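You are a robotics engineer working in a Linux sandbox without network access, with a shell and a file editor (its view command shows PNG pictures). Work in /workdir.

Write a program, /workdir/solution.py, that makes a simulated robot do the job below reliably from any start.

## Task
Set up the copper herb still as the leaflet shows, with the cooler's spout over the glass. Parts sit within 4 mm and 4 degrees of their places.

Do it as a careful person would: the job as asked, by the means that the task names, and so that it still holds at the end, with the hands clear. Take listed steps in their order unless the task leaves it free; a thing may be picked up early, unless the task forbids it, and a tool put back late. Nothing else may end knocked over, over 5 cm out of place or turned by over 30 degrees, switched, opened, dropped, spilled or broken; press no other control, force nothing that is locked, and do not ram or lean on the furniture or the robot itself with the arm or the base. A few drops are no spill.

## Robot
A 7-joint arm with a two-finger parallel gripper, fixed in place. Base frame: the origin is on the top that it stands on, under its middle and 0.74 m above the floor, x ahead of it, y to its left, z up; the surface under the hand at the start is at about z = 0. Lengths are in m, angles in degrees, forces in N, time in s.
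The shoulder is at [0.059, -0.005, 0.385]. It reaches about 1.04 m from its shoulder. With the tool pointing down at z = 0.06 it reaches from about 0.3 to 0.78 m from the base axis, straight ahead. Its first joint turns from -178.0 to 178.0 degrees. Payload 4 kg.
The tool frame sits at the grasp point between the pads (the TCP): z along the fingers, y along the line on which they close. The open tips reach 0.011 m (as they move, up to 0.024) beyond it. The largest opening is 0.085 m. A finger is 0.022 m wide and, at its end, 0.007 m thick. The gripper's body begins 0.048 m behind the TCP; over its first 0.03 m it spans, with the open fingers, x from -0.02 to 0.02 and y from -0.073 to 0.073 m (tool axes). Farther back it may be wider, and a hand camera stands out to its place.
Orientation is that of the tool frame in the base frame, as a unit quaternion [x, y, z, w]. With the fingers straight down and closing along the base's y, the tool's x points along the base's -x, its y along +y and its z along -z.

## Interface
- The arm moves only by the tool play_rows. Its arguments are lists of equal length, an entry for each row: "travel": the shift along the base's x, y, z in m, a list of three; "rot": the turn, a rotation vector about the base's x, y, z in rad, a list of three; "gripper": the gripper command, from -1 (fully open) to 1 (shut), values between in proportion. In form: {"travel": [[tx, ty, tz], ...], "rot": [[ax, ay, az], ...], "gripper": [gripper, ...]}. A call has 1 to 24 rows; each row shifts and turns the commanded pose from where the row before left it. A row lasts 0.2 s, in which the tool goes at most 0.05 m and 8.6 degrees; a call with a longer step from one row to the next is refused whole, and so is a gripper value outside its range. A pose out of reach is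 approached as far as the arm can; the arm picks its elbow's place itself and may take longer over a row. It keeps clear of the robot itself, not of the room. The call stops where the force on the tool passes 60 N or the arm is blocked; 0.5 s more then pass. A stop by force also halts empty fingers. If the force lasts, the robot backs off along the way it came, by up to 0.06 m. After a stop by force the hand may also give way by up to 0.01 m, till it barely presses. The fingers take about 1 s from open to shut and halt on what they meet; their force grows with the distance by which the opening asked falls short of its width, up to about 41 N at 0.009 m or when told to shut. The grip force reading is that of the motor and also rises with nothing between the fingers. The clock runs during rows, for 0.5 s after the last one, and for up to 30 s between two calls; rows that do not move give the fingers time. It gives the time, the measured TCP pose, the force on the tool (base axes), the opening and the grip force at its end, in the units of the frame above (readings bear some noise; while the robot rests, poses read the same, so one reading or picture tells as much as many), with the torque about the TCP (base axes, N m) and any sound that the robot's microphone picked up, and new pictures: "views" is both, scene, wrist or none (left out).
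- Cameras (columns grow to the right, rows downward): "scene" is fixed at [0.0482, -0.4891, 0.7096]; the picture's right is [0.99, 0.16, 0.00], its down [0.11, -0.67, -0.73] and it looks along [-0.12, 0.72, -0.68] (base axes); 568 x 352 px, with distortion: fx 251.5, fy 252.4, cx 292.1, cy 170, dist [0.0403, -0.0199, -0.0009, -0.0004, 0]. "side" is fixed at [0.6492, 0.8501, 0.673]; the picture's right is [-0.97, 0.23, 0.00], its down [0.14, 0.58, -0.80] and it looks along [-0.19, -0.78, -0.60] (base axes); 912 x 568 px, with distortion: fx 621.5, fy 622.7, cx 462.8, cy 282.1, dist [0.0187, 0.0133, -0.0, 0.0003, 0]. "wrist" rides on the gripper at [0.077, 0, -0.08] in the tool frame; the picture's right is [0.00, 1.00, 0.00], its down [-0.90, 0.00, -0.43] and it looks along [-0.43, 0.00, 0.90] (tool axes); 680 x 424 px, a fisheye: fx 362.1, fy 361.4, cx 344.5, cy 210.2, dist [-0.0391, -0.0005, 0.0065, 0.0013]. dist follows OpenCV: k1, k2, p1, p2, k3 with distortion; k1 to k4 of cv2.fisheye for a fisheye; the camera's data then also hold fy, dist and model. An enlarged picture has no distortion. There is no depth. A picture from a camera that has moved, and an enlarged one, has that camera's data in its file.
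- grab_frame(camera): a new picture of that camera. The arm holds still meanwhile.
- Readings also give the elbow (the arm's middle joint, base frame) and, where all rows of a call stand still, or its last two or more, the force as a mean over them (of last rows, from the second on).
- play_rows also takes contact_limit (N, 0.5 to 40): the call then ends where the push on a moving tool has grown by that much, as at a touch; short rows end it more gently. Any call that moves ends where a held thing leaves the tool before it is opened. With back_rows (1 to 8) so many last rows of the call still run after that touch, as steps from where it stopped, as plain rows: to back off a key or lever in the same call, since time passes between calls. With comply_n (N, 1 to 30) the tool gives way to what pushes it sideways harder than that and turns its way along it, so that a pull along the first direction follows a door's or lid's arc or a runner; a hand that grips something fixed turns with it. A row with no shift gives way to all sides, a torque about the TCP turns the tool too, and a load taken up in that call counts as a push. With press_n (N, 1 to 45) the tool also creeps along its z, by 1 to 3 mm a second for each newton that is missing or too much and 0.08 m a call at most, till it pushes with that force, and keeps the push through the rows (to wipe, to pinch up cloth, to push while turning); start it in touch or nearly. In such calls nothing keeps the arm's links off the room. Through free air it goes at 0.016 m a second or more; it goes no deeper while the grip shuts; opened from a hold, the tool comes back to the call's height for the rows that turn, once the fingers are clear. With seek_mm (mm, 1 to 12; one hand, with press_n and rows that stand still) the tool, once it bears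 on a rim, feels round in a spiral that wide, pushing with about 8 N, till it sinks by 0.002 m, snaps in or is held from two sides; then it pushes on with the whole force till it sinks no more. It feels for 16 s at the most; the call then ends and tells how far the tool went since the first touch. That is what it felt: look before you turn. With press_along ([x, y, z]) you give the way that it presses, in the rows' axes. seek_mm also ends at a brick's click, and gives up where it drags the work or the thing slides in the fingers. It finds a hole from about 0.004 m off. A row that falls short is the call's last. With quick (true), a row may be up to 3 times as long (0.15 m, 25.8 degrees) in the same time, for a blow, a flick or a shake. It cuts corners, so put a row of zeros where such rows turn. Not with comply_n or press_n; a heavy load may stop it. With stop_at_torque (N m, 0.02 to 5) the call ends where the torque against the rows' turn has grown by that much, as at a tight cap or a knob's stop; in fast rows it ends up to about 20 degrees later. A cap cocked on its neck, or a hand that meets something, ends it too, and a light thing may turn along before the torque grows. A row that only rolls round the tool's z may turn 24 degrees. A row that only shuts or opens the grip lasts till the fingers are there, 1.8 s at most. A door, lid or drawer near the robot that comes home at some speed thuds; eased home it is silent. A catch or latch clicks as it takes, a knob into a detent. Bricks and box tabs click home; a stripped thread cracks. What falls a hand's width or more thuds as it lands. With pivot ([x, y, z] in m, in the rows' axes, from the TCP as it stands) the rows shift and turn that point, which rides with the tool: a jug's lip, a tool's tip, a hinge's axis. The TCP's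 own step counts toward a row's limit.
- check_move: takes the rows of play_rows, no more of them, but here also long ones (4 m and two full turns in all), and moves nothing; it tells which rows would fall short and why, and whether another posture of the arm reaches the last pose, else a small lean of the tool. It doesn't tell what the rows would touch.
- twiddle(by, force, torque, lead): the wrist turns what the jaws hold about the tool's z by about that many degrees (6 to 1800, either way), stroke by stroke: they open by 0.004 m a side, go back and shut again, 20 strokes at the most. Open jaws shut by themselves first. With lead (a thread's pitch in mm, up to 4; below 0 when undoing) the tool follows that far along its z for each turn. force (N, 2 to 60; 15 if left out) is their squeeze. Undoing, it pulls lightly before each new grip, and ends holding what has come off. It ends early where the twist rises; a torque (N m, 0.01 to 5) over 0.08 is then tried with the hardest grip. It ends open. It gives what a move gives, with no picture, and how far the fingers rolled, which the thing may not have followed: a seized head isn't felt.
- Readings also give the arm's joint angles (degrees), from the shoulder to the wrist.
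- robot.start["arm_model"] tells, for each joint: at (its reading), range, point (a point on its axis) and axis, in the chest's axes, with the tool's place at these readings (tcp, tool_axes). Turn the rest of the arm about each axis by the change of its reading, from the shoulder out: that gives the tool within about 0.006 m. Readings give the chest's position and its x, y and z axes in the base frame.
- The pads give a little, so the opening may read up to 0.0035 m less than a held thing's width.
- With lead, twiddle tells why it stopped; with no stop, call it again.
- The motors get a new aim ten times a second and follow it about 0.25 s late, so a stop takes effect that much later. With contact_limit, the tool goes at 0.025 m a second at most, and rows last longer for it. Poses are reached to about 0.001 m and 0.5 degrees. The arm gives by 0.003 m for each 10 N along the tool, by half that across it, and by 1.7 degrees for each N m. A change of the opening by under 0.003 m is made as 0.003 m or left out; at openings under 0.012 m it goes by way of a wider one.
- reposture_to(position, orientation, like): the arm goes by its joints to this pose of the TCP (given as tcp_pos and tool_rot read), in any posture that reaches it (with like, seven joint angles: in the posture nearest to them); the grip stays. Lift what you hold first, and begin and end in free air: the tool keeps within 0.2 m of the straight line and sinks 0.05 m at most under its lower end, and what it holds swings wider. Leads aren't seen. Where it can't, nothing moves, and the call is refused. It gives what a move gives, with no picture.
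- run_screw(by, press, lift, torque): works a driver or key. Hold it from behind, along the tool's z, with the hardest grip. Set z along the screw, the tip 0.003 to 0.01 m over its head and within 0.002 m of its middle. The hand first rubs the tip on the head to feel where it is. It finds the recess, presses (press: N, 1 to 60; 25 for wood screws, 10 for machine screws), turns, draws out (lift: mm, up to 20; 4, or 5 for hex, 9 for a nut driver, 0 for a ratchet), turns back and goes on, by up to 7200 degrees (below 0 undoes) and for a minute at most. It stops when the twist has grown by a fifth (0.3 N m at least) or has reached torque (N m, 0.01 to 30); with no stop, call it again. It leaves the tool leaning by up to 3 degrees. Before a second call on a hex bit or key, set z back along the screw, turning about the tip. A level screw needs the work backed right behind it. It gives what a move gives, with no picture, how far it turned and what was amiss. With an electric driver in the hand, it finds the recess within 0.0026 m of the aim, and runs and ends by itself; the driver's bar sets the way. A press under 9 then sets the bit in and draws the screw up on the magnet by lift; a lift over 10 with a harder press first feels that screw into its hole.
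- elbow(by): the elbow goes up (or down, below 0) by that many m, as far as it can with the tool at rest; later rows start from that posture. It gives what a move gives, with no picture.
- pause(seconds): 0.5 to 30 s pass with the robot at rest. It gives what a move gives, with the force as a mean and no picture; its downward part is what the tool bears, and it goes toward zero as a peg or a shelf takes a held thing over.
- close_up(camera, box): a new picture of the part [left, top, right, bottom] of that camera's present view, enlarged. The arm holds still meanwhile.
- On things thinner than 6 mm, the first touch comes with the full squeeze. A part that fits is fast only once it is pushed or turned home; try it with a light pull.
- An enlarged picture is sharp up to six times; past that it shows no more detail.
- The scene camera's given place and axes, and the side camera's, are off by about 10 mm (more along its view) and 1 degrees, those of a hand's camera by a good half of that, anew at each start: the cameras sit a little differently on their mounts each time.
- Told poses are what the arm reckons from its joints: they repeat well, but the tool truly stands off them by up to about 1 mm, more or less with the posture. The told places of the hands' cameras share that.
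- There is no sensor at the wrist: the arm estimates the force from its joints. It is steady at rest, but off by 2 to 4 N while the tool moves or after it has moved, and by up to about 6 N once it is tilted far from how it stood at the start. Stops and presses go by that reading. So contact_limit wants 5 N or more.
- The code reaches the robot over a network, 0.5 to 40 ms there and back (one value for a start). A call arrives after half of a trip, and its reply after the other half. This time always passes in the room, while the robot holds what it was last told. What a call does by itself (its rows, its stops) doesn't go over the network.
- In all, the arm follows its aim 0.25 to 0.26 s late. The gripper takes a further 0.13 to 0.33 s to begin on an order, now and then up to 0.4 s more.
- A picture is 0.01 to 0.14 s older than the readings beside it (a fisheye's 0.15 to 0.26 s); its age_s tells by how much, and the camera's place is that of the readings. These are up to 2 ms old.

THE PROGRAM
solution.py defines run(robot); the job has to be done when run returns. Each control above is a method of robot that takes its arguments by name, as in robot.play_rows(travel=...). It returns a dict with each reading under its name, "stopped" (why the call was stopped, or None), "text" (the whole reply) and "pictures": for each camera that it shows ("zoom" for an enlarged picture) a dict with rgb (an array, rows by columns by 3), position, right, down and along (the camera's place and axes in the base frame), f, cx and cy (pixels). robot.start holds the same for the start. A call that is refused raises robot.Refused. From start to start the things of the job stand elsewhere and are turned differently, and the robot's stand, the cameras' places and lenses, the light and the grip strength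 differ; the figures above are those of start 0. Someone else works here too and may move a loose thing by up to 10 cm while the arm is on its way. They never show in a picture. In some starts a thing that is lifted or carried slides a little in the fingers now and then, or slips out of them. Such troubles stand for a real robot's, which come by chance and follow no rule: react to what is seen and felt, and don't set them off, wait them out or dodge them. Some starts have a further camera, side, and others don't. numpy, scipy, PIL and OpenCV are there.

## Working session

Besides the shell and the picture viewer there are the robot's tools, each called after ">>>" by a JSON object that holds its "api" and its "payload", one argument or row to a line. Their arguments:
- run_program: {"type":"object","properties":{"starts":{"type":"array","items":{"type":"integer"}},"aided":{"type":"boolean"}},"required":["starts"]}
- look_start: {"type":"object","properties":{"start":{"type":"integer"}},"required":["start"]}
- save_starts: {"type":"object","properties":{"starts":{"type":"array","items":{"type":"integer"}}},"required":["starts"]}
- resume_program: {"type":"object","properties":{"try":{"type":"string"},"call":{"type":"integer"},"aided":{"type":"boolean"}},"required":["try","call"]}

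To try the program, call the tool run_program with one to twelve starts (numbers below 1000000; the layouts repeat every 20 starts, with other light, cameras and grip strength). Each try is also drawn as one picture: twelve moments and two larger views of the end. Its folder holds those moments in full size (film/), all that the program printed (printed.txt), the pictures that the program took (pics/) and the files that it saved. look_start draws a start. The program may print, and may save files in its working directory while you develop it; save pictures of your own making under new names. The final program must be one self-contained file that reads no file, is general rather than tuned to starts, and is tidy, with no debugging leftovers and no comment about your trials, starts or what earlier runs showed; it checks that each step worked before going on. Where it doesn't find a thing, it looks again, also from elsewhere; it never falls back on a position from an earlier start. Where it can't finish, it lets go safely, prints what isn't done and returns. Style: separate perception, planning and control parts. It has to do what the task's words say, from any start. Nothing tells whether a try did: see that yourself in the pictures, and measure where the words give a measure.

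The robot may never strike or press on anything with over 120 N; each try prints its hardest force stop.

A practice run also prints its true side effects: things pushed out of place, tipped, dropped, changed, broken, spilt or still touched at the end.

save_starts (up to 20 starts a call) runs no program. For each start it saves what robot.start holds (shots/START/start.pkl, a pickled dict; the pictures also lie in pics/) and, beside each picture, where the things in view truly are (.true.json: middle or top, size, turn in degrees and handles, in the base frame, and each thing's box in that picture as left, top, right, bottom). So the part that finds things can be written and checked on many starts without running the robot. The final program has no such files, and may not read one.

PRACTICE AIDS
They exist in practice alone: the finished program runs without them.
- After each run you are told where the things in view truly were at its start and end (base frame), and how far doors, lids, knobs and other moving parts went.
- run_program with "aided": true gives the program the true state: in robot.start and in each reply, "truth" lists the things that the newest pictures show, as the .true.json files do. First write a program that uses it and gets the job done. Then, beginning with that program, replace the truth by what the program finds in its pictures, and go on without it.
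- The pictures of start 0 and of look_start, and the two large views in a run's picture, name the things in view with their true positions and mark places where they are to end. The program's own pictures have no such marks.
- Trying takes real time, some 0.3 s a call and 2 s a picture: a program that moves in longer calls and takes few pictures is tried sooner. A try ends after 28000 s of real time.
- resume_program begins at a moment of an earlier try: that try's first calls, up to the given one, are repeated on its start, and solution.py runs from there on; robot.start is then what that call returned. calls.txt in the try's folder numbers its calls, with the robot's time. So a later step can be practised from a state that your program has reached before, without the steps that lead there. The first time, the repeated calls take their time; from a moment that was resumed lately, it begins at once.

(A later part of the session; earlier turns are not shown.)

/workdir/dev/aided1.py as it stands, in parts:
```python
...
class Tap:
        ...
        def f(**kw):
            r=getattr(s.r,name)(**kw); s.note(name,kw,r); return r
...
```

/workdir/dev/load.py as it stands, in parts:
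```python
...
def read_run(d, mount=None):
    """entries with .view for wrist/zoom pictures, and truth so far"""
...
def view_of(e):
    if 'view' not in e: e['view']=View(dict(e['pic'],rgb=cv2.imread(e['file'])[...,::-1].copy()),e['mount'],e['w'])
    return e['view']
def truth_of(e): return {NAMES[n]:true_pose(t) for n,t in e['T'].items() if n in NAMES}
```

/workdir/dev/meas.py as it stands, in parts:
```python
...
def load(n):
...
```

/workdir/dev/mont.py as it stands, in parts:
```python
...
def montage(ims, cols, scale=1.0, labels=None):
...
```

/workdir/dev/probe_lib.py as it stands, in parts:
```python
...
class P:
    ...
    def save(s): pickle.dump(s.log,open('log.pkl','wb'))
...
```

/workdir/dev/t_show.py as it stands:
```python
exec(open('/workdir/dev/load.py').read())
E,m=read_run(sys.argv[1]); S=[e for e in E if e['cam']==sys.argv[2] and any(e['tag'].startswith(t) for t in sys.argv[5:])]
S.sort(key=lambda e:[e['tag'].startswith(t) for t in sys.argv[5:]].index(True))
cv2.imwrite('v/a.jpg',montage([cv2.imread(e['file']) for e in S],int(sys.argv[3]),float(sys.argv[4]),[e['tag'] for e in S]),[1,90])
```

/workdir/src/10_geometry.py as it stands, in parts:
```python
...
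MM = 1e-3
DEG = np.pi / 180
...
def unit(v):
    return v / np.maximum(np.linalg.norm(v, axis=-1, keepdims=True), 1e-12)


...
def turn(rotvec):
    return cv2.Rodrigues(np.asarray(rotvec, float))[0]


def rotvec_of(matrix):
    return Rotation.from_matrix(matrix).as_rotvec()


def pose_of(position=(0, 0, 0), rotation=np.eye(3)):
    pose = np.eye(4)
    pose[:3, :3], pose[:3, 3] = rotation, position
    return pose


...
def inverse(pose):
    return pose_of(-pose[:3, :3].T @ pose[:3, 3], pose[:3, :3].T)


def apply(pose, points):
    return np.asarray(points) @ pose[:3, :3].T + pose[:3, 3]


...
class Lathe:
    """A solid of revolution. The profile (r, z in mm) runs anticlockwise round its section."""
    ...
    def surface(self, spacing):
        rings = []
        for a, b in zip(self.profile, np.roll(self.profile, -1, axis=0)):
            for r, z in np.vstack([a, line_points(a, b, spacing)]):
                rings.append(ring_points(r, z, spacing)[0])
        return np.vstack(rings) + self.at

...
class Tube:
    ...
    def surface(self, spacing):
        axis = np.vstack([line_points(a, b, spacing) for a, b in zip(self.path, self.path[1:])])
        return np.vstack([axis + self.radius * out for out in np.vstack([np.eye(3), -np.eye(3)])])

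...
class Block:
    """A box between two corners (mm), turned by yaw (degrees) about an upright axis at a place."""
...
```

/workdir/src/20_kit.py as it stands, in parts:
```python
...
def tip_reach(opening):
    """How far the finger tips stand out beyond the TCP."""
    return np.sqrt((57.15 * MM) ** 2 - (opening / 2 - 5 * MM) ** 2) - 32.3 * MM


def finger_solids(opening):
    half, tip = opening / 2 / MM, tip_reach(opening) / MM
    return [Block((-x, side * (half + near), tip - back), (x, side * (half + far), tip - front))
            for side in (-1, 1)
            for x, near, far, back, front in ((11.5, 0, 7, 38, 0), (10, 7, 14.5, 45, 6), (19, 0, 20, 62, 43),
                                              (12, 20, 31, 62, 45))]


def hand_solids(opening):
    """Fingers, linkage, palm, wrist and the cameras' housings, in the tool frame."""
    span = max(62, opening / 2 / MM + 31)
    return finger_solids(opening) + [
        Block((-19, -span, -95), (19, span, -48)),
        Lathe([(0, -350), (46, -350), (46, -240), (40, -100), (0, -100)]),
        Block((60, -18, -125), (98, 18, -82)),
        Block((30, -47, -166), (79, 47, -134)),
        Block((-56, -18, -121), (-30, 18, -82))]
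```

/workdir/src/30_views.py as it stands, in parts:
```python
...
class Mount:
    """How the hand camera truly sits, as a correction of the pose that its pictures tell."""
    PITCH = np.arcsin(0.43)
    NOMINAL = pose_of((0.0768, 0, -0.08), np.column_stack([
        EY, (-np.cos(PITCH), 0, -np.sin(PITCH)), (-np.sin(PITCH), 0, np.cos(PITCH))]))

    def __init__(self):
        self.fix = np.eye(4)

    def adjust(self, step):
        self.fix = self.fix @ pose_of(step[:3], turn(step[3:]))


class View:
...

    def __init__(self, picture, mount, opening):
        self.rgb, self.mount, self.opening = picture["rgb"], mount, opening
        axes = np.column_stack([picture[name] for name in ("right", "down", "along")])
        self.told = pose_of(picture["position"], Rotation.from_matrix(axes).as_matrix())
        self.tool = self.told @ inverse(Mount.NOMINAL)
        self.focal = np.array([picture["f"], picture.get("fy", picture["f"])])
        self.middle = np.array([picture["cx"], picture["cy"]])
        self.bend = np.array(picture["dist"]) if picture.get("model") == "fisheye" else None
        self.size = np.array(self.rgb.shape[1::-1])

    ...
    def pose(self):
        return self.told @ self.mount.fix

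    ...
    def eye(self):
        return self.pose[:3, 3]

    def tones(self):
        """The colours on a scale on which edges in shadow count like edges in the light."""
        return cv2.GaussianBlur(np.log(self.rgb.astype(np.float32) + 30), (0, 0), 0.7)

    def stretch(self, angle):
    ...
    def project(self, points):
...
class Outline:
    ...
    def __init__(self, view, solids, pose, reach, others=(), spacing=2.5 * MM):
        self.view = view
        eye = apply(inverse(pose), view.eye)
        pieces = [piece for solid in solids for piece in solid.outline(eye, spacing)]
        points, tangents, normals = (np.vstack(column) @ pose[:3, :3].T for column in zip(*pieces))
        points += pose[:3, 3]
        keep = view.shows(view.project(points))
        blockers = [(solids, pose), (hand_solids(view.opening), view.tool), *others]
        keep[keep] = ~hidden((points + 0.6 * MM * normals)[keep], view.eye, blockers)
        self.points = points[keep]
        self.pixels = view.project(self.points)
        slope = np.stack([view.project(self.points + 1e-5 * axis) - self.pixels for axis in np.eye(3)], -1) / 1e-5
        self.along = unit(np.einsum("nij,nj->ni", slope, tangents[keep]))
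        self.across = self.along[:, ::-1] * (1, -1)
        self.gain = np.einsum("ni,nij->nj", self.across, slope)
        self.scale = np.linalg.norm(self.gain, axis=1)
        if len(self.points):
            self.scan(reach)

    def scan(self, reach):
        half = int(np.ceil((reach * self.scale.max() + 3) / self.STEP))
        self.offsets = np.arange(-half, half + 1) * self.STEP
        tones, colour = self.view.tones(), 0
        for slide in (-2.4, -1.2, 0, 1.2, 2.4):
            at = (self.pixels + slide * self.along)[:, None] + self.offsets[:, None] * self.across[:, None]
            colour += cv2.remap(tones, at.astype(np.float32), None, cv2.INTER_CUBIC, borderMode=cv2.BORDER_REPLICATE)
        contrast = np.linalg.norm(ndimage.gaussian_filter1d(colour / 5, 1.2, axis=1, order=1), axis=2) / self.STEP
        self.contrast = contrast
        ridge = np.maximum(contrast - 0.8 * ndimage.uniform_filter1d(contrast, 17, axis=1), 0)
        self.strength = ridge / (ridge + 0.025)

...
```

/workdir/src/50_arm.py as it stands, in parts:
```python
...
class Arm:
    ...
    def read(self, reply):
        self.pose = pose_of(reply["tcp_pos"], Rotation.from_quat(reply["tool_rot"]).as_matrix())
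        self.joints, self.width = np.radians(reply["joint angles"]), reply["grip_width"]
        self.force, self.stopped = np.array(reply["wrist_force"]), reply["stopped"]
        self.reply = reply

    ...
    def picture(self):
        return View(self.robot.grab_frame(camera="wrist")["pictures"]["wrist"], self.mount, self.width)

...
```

View /workdir/v/a.jpg

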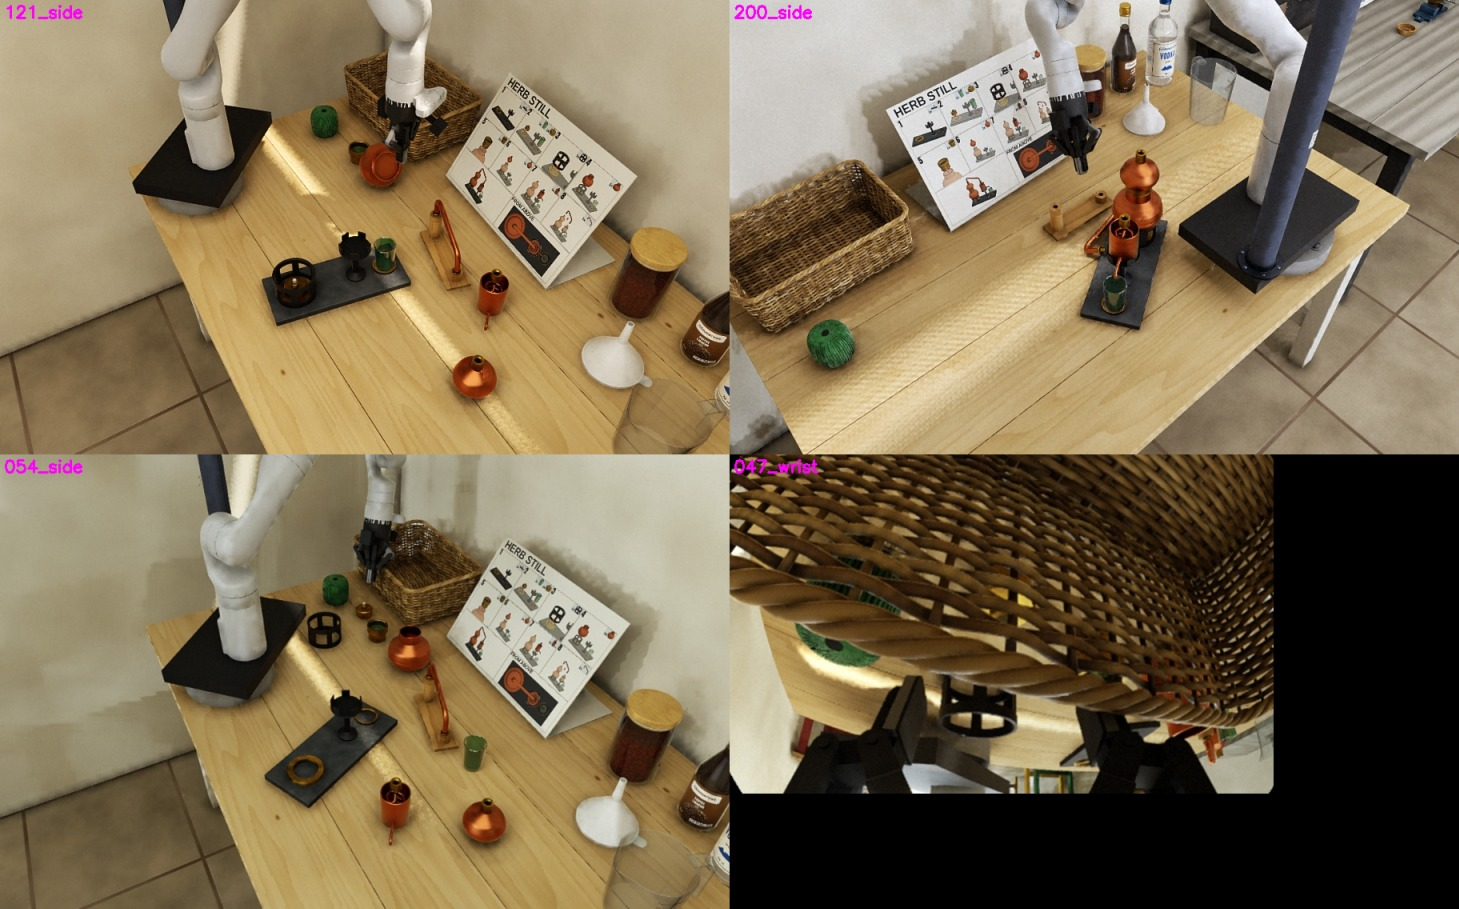

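```bash
cd /workdir && python3 dev/t_show.py runs/009_start7 wrist 3 0.8 survey; cat > dev/t_col.py <<'E'
exec(open('/workdir/dev/load.py').read())
rows=[]
for d in sorted(glob.glob('runs/00[89]_*')):
    E,m=read_run(d); S=[e for e in E if e['tag']=='survey']; P=truth_of(S[-1]); 
    if 'wood' :
        px=np.vstack([view_of(e).rgb[60:280:4,100:580:4].reshape(-1,3) for e in S]).astype(float)
    print(d,[np.median(view_of(e).rgb[100:280,200:480].reshape(-1,3),0).astype(int).tolist() for e in S][:9])
E
python3 dev/t_col.py
```

```text
runs/008_start0 [[146, 126, 86], [217, 184, 110], [168, 133, 74], [198, 163, 89], [159, 136, 80], [199, 171, 107], [186, 155, 91], [199, 164, 93], [211, 179, 113]]
runs/008_start13 [[164, 151, 120], [221, 200, 141], [181, 155, 99], [114, 87, 48], [127, 109, 64], [151, 119, 67], [179, 149, 91], [207, 182, 120], [222, 201, 143]]
runs/008_start19 [[187, 153, 91], [162, 122, 78], [211, 180, 122], [165, 146, 112], [178, 160, 128], [158, 140, 107], [198, 170, 116], [200, 171, 117], [187, 154, 97]]
runs/008_start5 [[118, 81, 36], [197, 165, 95], [246, 228, 163], [199, 182, 136], [186, 169, 125], [191, 171, 122], [201, 184, 136], [209, 183, 114], [211, 183, 110]]
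runs/009_start1 [[161, 136, 79], [192, 181, 159], [156, 121, 65], [212, 185, 111], [144, 126, 87], [177, 153, 90], [163, 133, 74], [167, 130, 69], [177, 149, 85]]
runs/009_start2 [[186, 161, 111], [206, 182, 136], [77, 55, 27], [109, 99, 76], [112, 104, 84], [142, 121, 81], [150, 124, 77], [155, 124, 77], [193, 166, 111]]
runs/009_start3 [[181, 154, 112], [242, 208, 143], [210, 167, 99], [104, 66, 26], [112, 89, 57], [174, 129, 69], [191, 151, 88], [214, 175, 107], [216, 182, 117]]
runs/009_start4 [[167, 147, 107], [215, 186, 119], [189, 153, 90], [173, 144, 82], [135, 117, 82], [198, 170, 108], [192, 162, 98], [180, 152, 95], [214, 187, 126]]
runs/009_start6 [[241, 208, 146], [211, 173, 114], [197, 161, 103], [153, 133, 101], [181, 169, 152], [193, 172, 139], [234, 201, 142], [207, 170, 109], [209, 171, 111]]
runs/009_start7 [[151, 138, 103], [201, 182, 123], [197, 171, 107], [108, 82, 45], [95, 77, 47], [125, 97, 53], [182, 156, 96], [202, 174, 108], [191, 171, 113]]
runs/009_start8 [[147, 136, 106], [197, 182, 129], [170, 149, 96], [97, 71, 37], [101, 80, 53], [156, 130, 76], [180, 150, 92], [157, 127, 74], [198, 183, 129]]
runs/009_start9 [[168, 150, 114], [202, 178, 122], [192, 160, 101], [185, 159, 92], [174, 151, 96], [228, 203, 141], [202, 175, 115], [187, 157, 99], [231, 207, 150]]
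```

View /workdir/v/a.jpg

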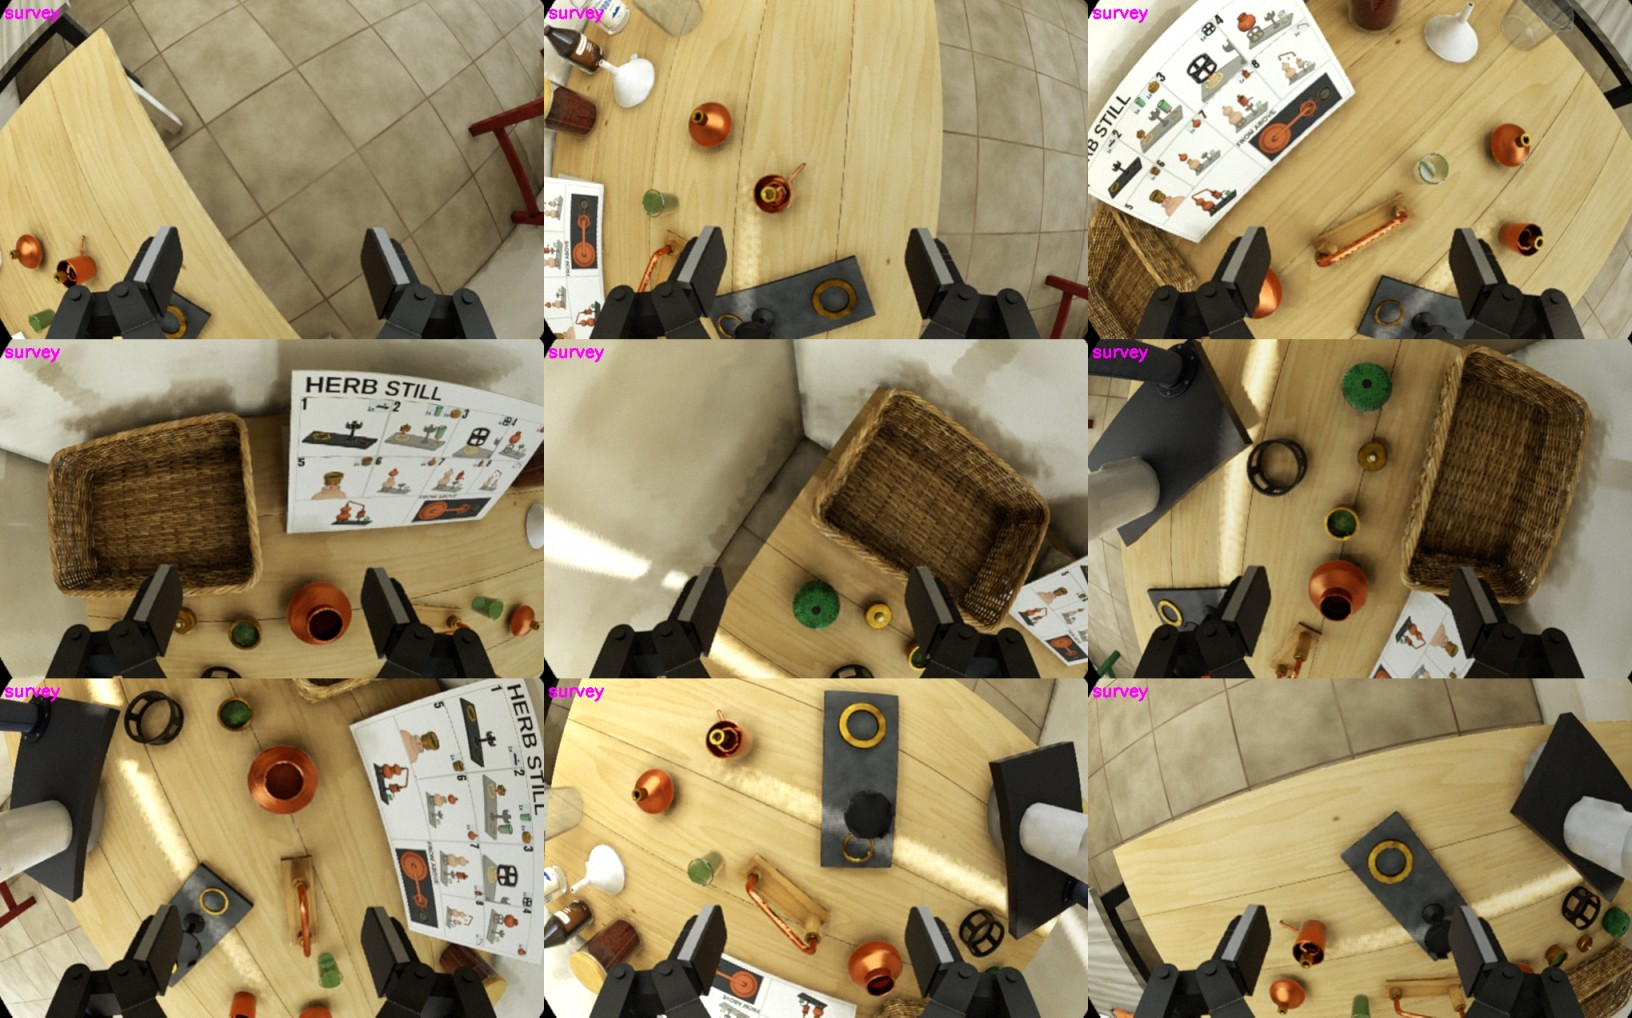

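```bash
cd /workdir && python3 dev/t_show.py runs/009_start2 wrist 3 0.8 survey
```

```text
(no output)
```

View /workdir/v/a.jpg

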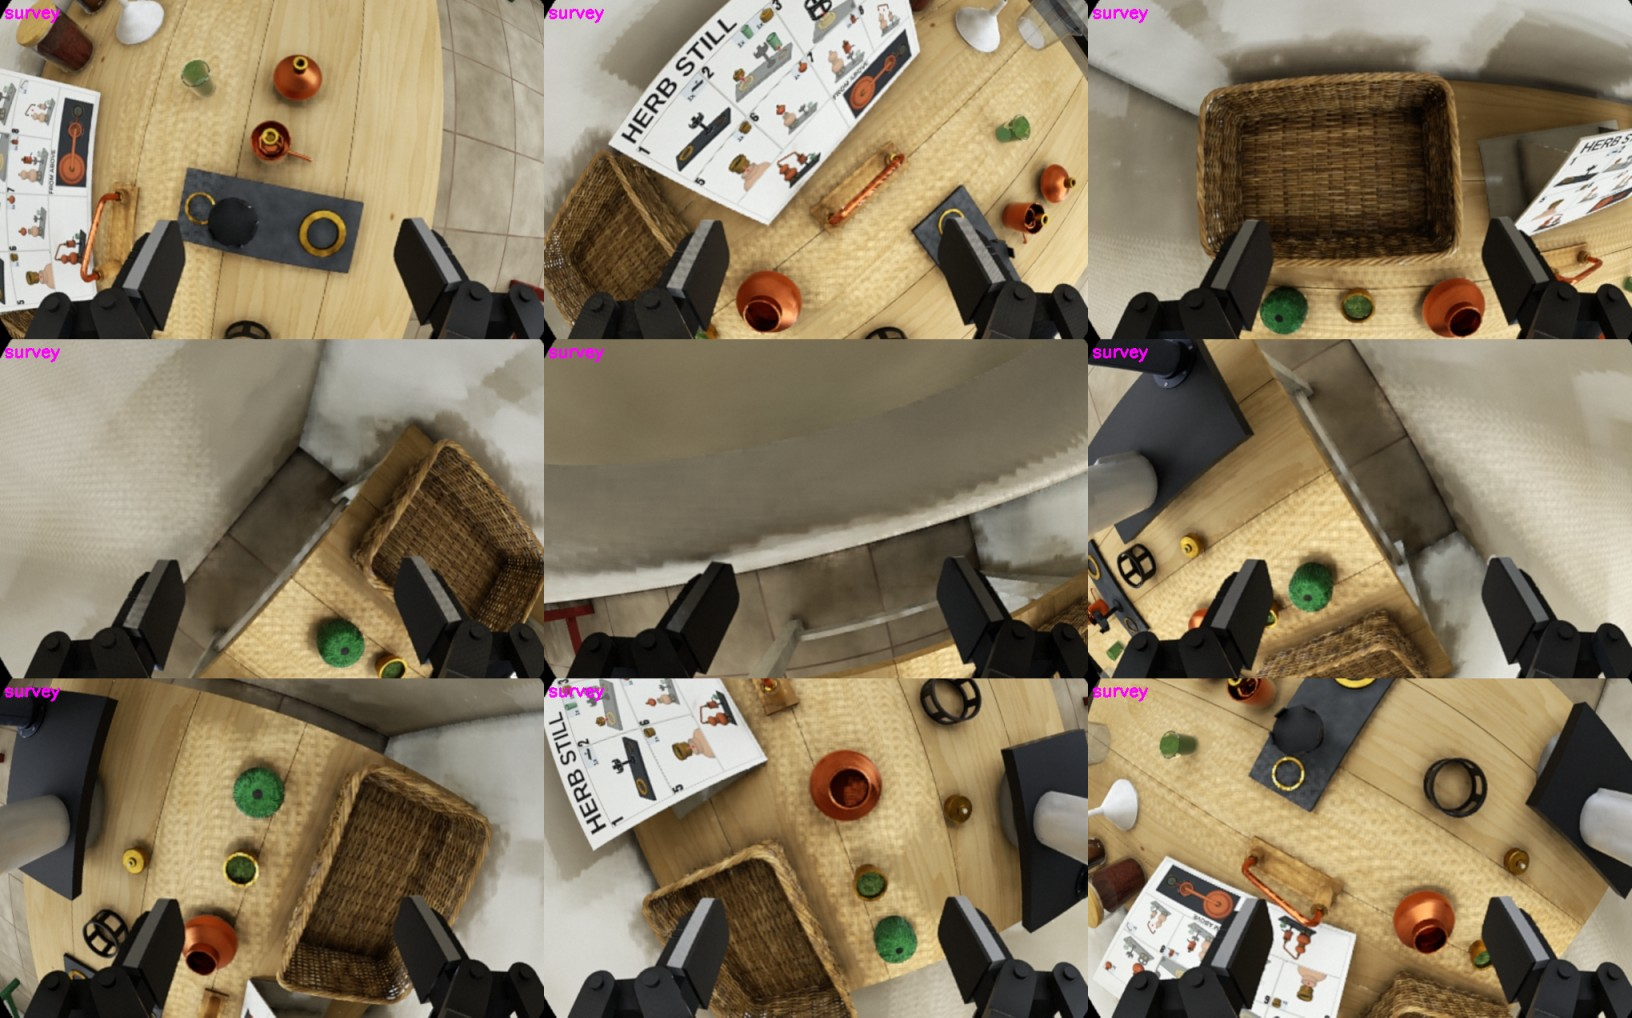

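```bash
cd /workdir
python3 - <<'E'
s=open('/workdir/src/30_views.py').read()
s=s.replace('''    def __init__(self, picture, mount, opening):
        self.rgb, self.mount, self.opening = picture["rgb"], mount, opening
        axes = np.column_stack([picture[name] for name in ("right", "down", "along")])
        self.told = pose_of(picture["position"], Rotation.from_matrix(axes).as_matrix())
        self.tool = self.told @ inverse(Mount.NOMINAL)
''','''    def __init__(self, picture, mount, tcp, opening):
        self.rgb, self.mount, self.opening = picture["rgb"], mount, opening
        axes = Rotation.from_matrix(np.column_stack([picture[name] for name in ("right", "down", "along")]))
        self.tool = pose_of(tcp, axes.as_matrix() @ Mount.NOMINAL[:3, :3].T)
''')
s=s.replace("return self.told @ self.mount.fix","return self.tool @ self.mount.pose")
s=s.replace('''"""How the hand camera truly sits, as a correction of the pose that its pictures tell."""''','''"""How the hand camera truly sits in the tool frame."""''')
s=s.replace("self.fix = np.eye(4)","self.pose = self.NOMINAL").replace("self.fix = self.fix @ pose_of(step[:3], turn(step[3:]))","self.pose = self.pose @ pose_of(step[:3], turn(step[3:]))")
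open('/workdir/src/30_views.py','w').write(s)
s=open('/workdir/dev/load.py').read()
s=s.replace("e['mount'],e['w'])","e['mount'],e['tcp'],e['w'])")
open('/workdir/dev/load.py','w').write(s)
E
cat > src/31_calibration.py <<'E'


def calibrate_on_texture(views, mount):
    """Adjusts the mount till the rays to features that two wide pictures share meet each other."""
    sift, features = cv2.SIFT_create(900, contrastThreshold=0.015), []
    for view in views:
        points, marks = sift.detectAndCompute(cv2.cvtColor(view.rgb, cv2.COLOR_RGB2GRAY), view.open_mask)
        if len(points) > 1:
            features.append((view, view.rays(np.array([point.pt for point in points]) - 0.25), marks))
    matcher, tools, rays = cv2.BFMatcher(), [], []
    for (a, rays_a, marks_a), (b, rays_b, marks_b) in itertools.combinations(features, 2):
        if 0.05 < np.linalg.norm(a.eye - b.eye) < 0.7:
            for best, second in matcher.knnMatch(marks_a, marks_b, k=2):
                if best.distance < 0.75 * second.distance:
                    tools.append((a.tool, b.tool))
                    rays.append((rays_a[best.queryIdx], rays_b[best.trainIdx]))
    if len(rays) < 50:
        return
    tools, rays = np.array(tools), np.array(rays)

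    def misses(step, chosen):
        """By how many pixels each pair of rays misses, and whether it meets at a sensible distance."""
        cameras = tools[chosen] @ mount.pose @ pose_of(step[:3], turn(step[3:]))
        a, b = (cameras[..., :3, :3] @ rays[chosen][..., None])[..., 0].swapaxes(0, 1)
        between, normal = cameras[:, 1, :3, 3] - cameras[:, 0, :3, 3], np.cross(a, b)
        depths = np.array([np.sum(np.cross(between, ray) * normal, axis=1) for ray in (b, a)])
        depths /= np.maximum(np.sum(normal ** 2, axis=1), 1e-9)
        miss = np.sum(between * unit(normal), axis=1) / np.hypot(*depths) * views[0].focal[0]
        return miss, np.all((depths > 0.1) & (depths < 1.3), axis=0)

    step, prior = np.zeros(6), np.array([6 * MM] * 3 + [0.6 * DEG] * 3)
    for gate, scale in ((15, 3), (6, 1), (2, 0.4), (1.2, 0.3)):
        miss, sensible = misses(step, slice(None))
        chosen = sensible & (np.abs(miss) < gate)
        step = least_squares(lambda x: np.r_[misses(x, chosen)[0], scale * x / prior], step,
                             loss="cauchy", f_scale=scale, x_scale=prior).x
    mount.adjust(step)
E
python3 - <<'E'
s=open('/workdir/src/30_views.py').read()
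s=s.replace('''    def tones(self):
        """The colours on a scale on which edges in shadow count like edges in the light."""
        return cv2.GaussianBlur(np.log(self.rgb.astype(np.float32) + 30), (0, 0), 0.7)
''','''    @functools.cached_property
    def tones(self):
        """The colours on a scale on which edges in shadow count like edges in the light."""
        return cv2.GaussianBlur(np.log(self.rgb.astype(np.float32) + 30), (0, 0), 0.7)

    @functools.cached_property
    def open_mask(self):
        """Where the hand doesn't stand in the picture."""
        mask = np.full(self.rgb.shape[:2], 255, np.uint8)
        for solid in finger_solids(self.opening) + linkage_solids(self.opening):
            hull = cv2.convexHull(self.project(apply(self.tool, solid.surface(8 * MM))).astype(np.int32))
            cv2.fillConvexPoly(mask, hull, 0)
        return cv2.erode(mask, np.ones((11, 11), np.uint8))
''').replace("self.view.tones(), 0","self.view.tones, 0")
open('/workdir/src/30_views.py','w').write(s)
s=open('/workdir/src/20_kit.py').read()
a=s.index("def hand_solids")
s=s[:a]+'''def linkage_solids(opening):
    """The links from the fingers to the palm, as steps, and the palm."""
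    half, base = opening / 2 / MM, tip_reach(opening) / MM - 50
    links = [Block((-20, side * (inner - 3), z - 10), (20, side * max(62, half + 31), z))
             for side in (-1, 1) for z in (base - 8, base - 18)
             for inner in [np.interp(z - 10, (-77, base), (5, half))]]
    return links + [Block((-20, -max(62, half + 31), -95), (20, max(62, half + 31), -49))]


def hand_solids(opening):
    """Fingers, linkage, wrist and the cameras' housings, in the tool frame."""
    return finger_solids(opening) + linkage_solids(opening) + [
        Lathe([(0, -350), (46, -350), (46, -240), (40, -100), (0, -100)]),
        Block((60, -18, -125), (98, 18, -82)),
        Block((30, -47, -166), (79, 47, -134)),
        Block((-56, -18, -121), (-30, 18, -82))]
'''
open('/workdir/src/20_kit.py','w').write(s)
s=open('/workdir/src/30_views.py').read()
s=s.replace("(hand_solids(view.opening), view.tool), *others]","(finger_solids(view.opening) + linkage_solids(view.opening), view.tool), *others]")
open('/workdir/src/30_views.py','w').write(s)
E
cat > dev/t_cal.py <<'E'
exec(open('/workdir/dev/load.py').read())
for d in sorted(glob.glob('runs/00[89]_*')):
    E,m=read_run(d); V=[view_of(e) for e in E if e['tag']=='survey']; t=time.time(); calibrate_on_texture(V,m); f=inverse(Mount.NOMINAL)@m.pose
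    print(d,f[:3,3]/MM,rotvec_of(f[:3,:3])/DEG,round(time.time()-t,1)); np.save(d+'/sift.npy',m.pose)
ims=[]
for e in [E[2]]+[e for e in E if e['tag'] in('above pipe','above pot stand','above cooler')]:
    v=view_of(e); im=v.rgb[...,::-1].copy(); im[v.open_mask==0]=im[v.open_mask==0]//2+(100,0,0); ims.append(im)
cv2.imwrite('v/a.jpg',montage(ims,4,0.6))
E
python3 dev/t_cal.py
```

```text
runs/008_start0 [ 1.25 -4.23  0.09] [-0.05 -0.2   0.59] 1.1
runs/008_start13 [ -0.16   0.64 -10.81] [ 0.37 -0.13 -0.88] 1.0
runs/008_start19 [-5.18  1.   13.3 ] [-0.4  -0.12  0.47] 1.1
runs/008_start5 [ -2.31   5.   -12.3 ] [0.5  0.28 0.18] 1.0
runs/009_start1 [-3.17  3.35  5.79] [-0.55  0.26 -0.09] 0.8
runs/009_start2 [-8.05  2.35 17.79] [-0.35  0.    0.2 ] 0.9
runs/009_start3 [9.05 2.46 2.05] [-0.51 -0.23 -0.05] 0.9
runs/009_start4 [0.27 2.26 3.28] [-0.17 -0.43  0.31] 1.0
runs/009_start6 [  4.91  -0.41 -18.56] [ 0.02 -0.13 -0.3 ] 1.3
runs/009_start7 [  1.28  -8.36 -23.53] [-0.06  0.6  -0.57] 1.1
runs/009_start8 [ 0.16  4.14 -8.41] [-0.08  0.46 -0.22] 0.9
runs/009_start9 [ -7.83  -4.43 -18.19] [ 0.09  0.42 -0.06] 1.1
```

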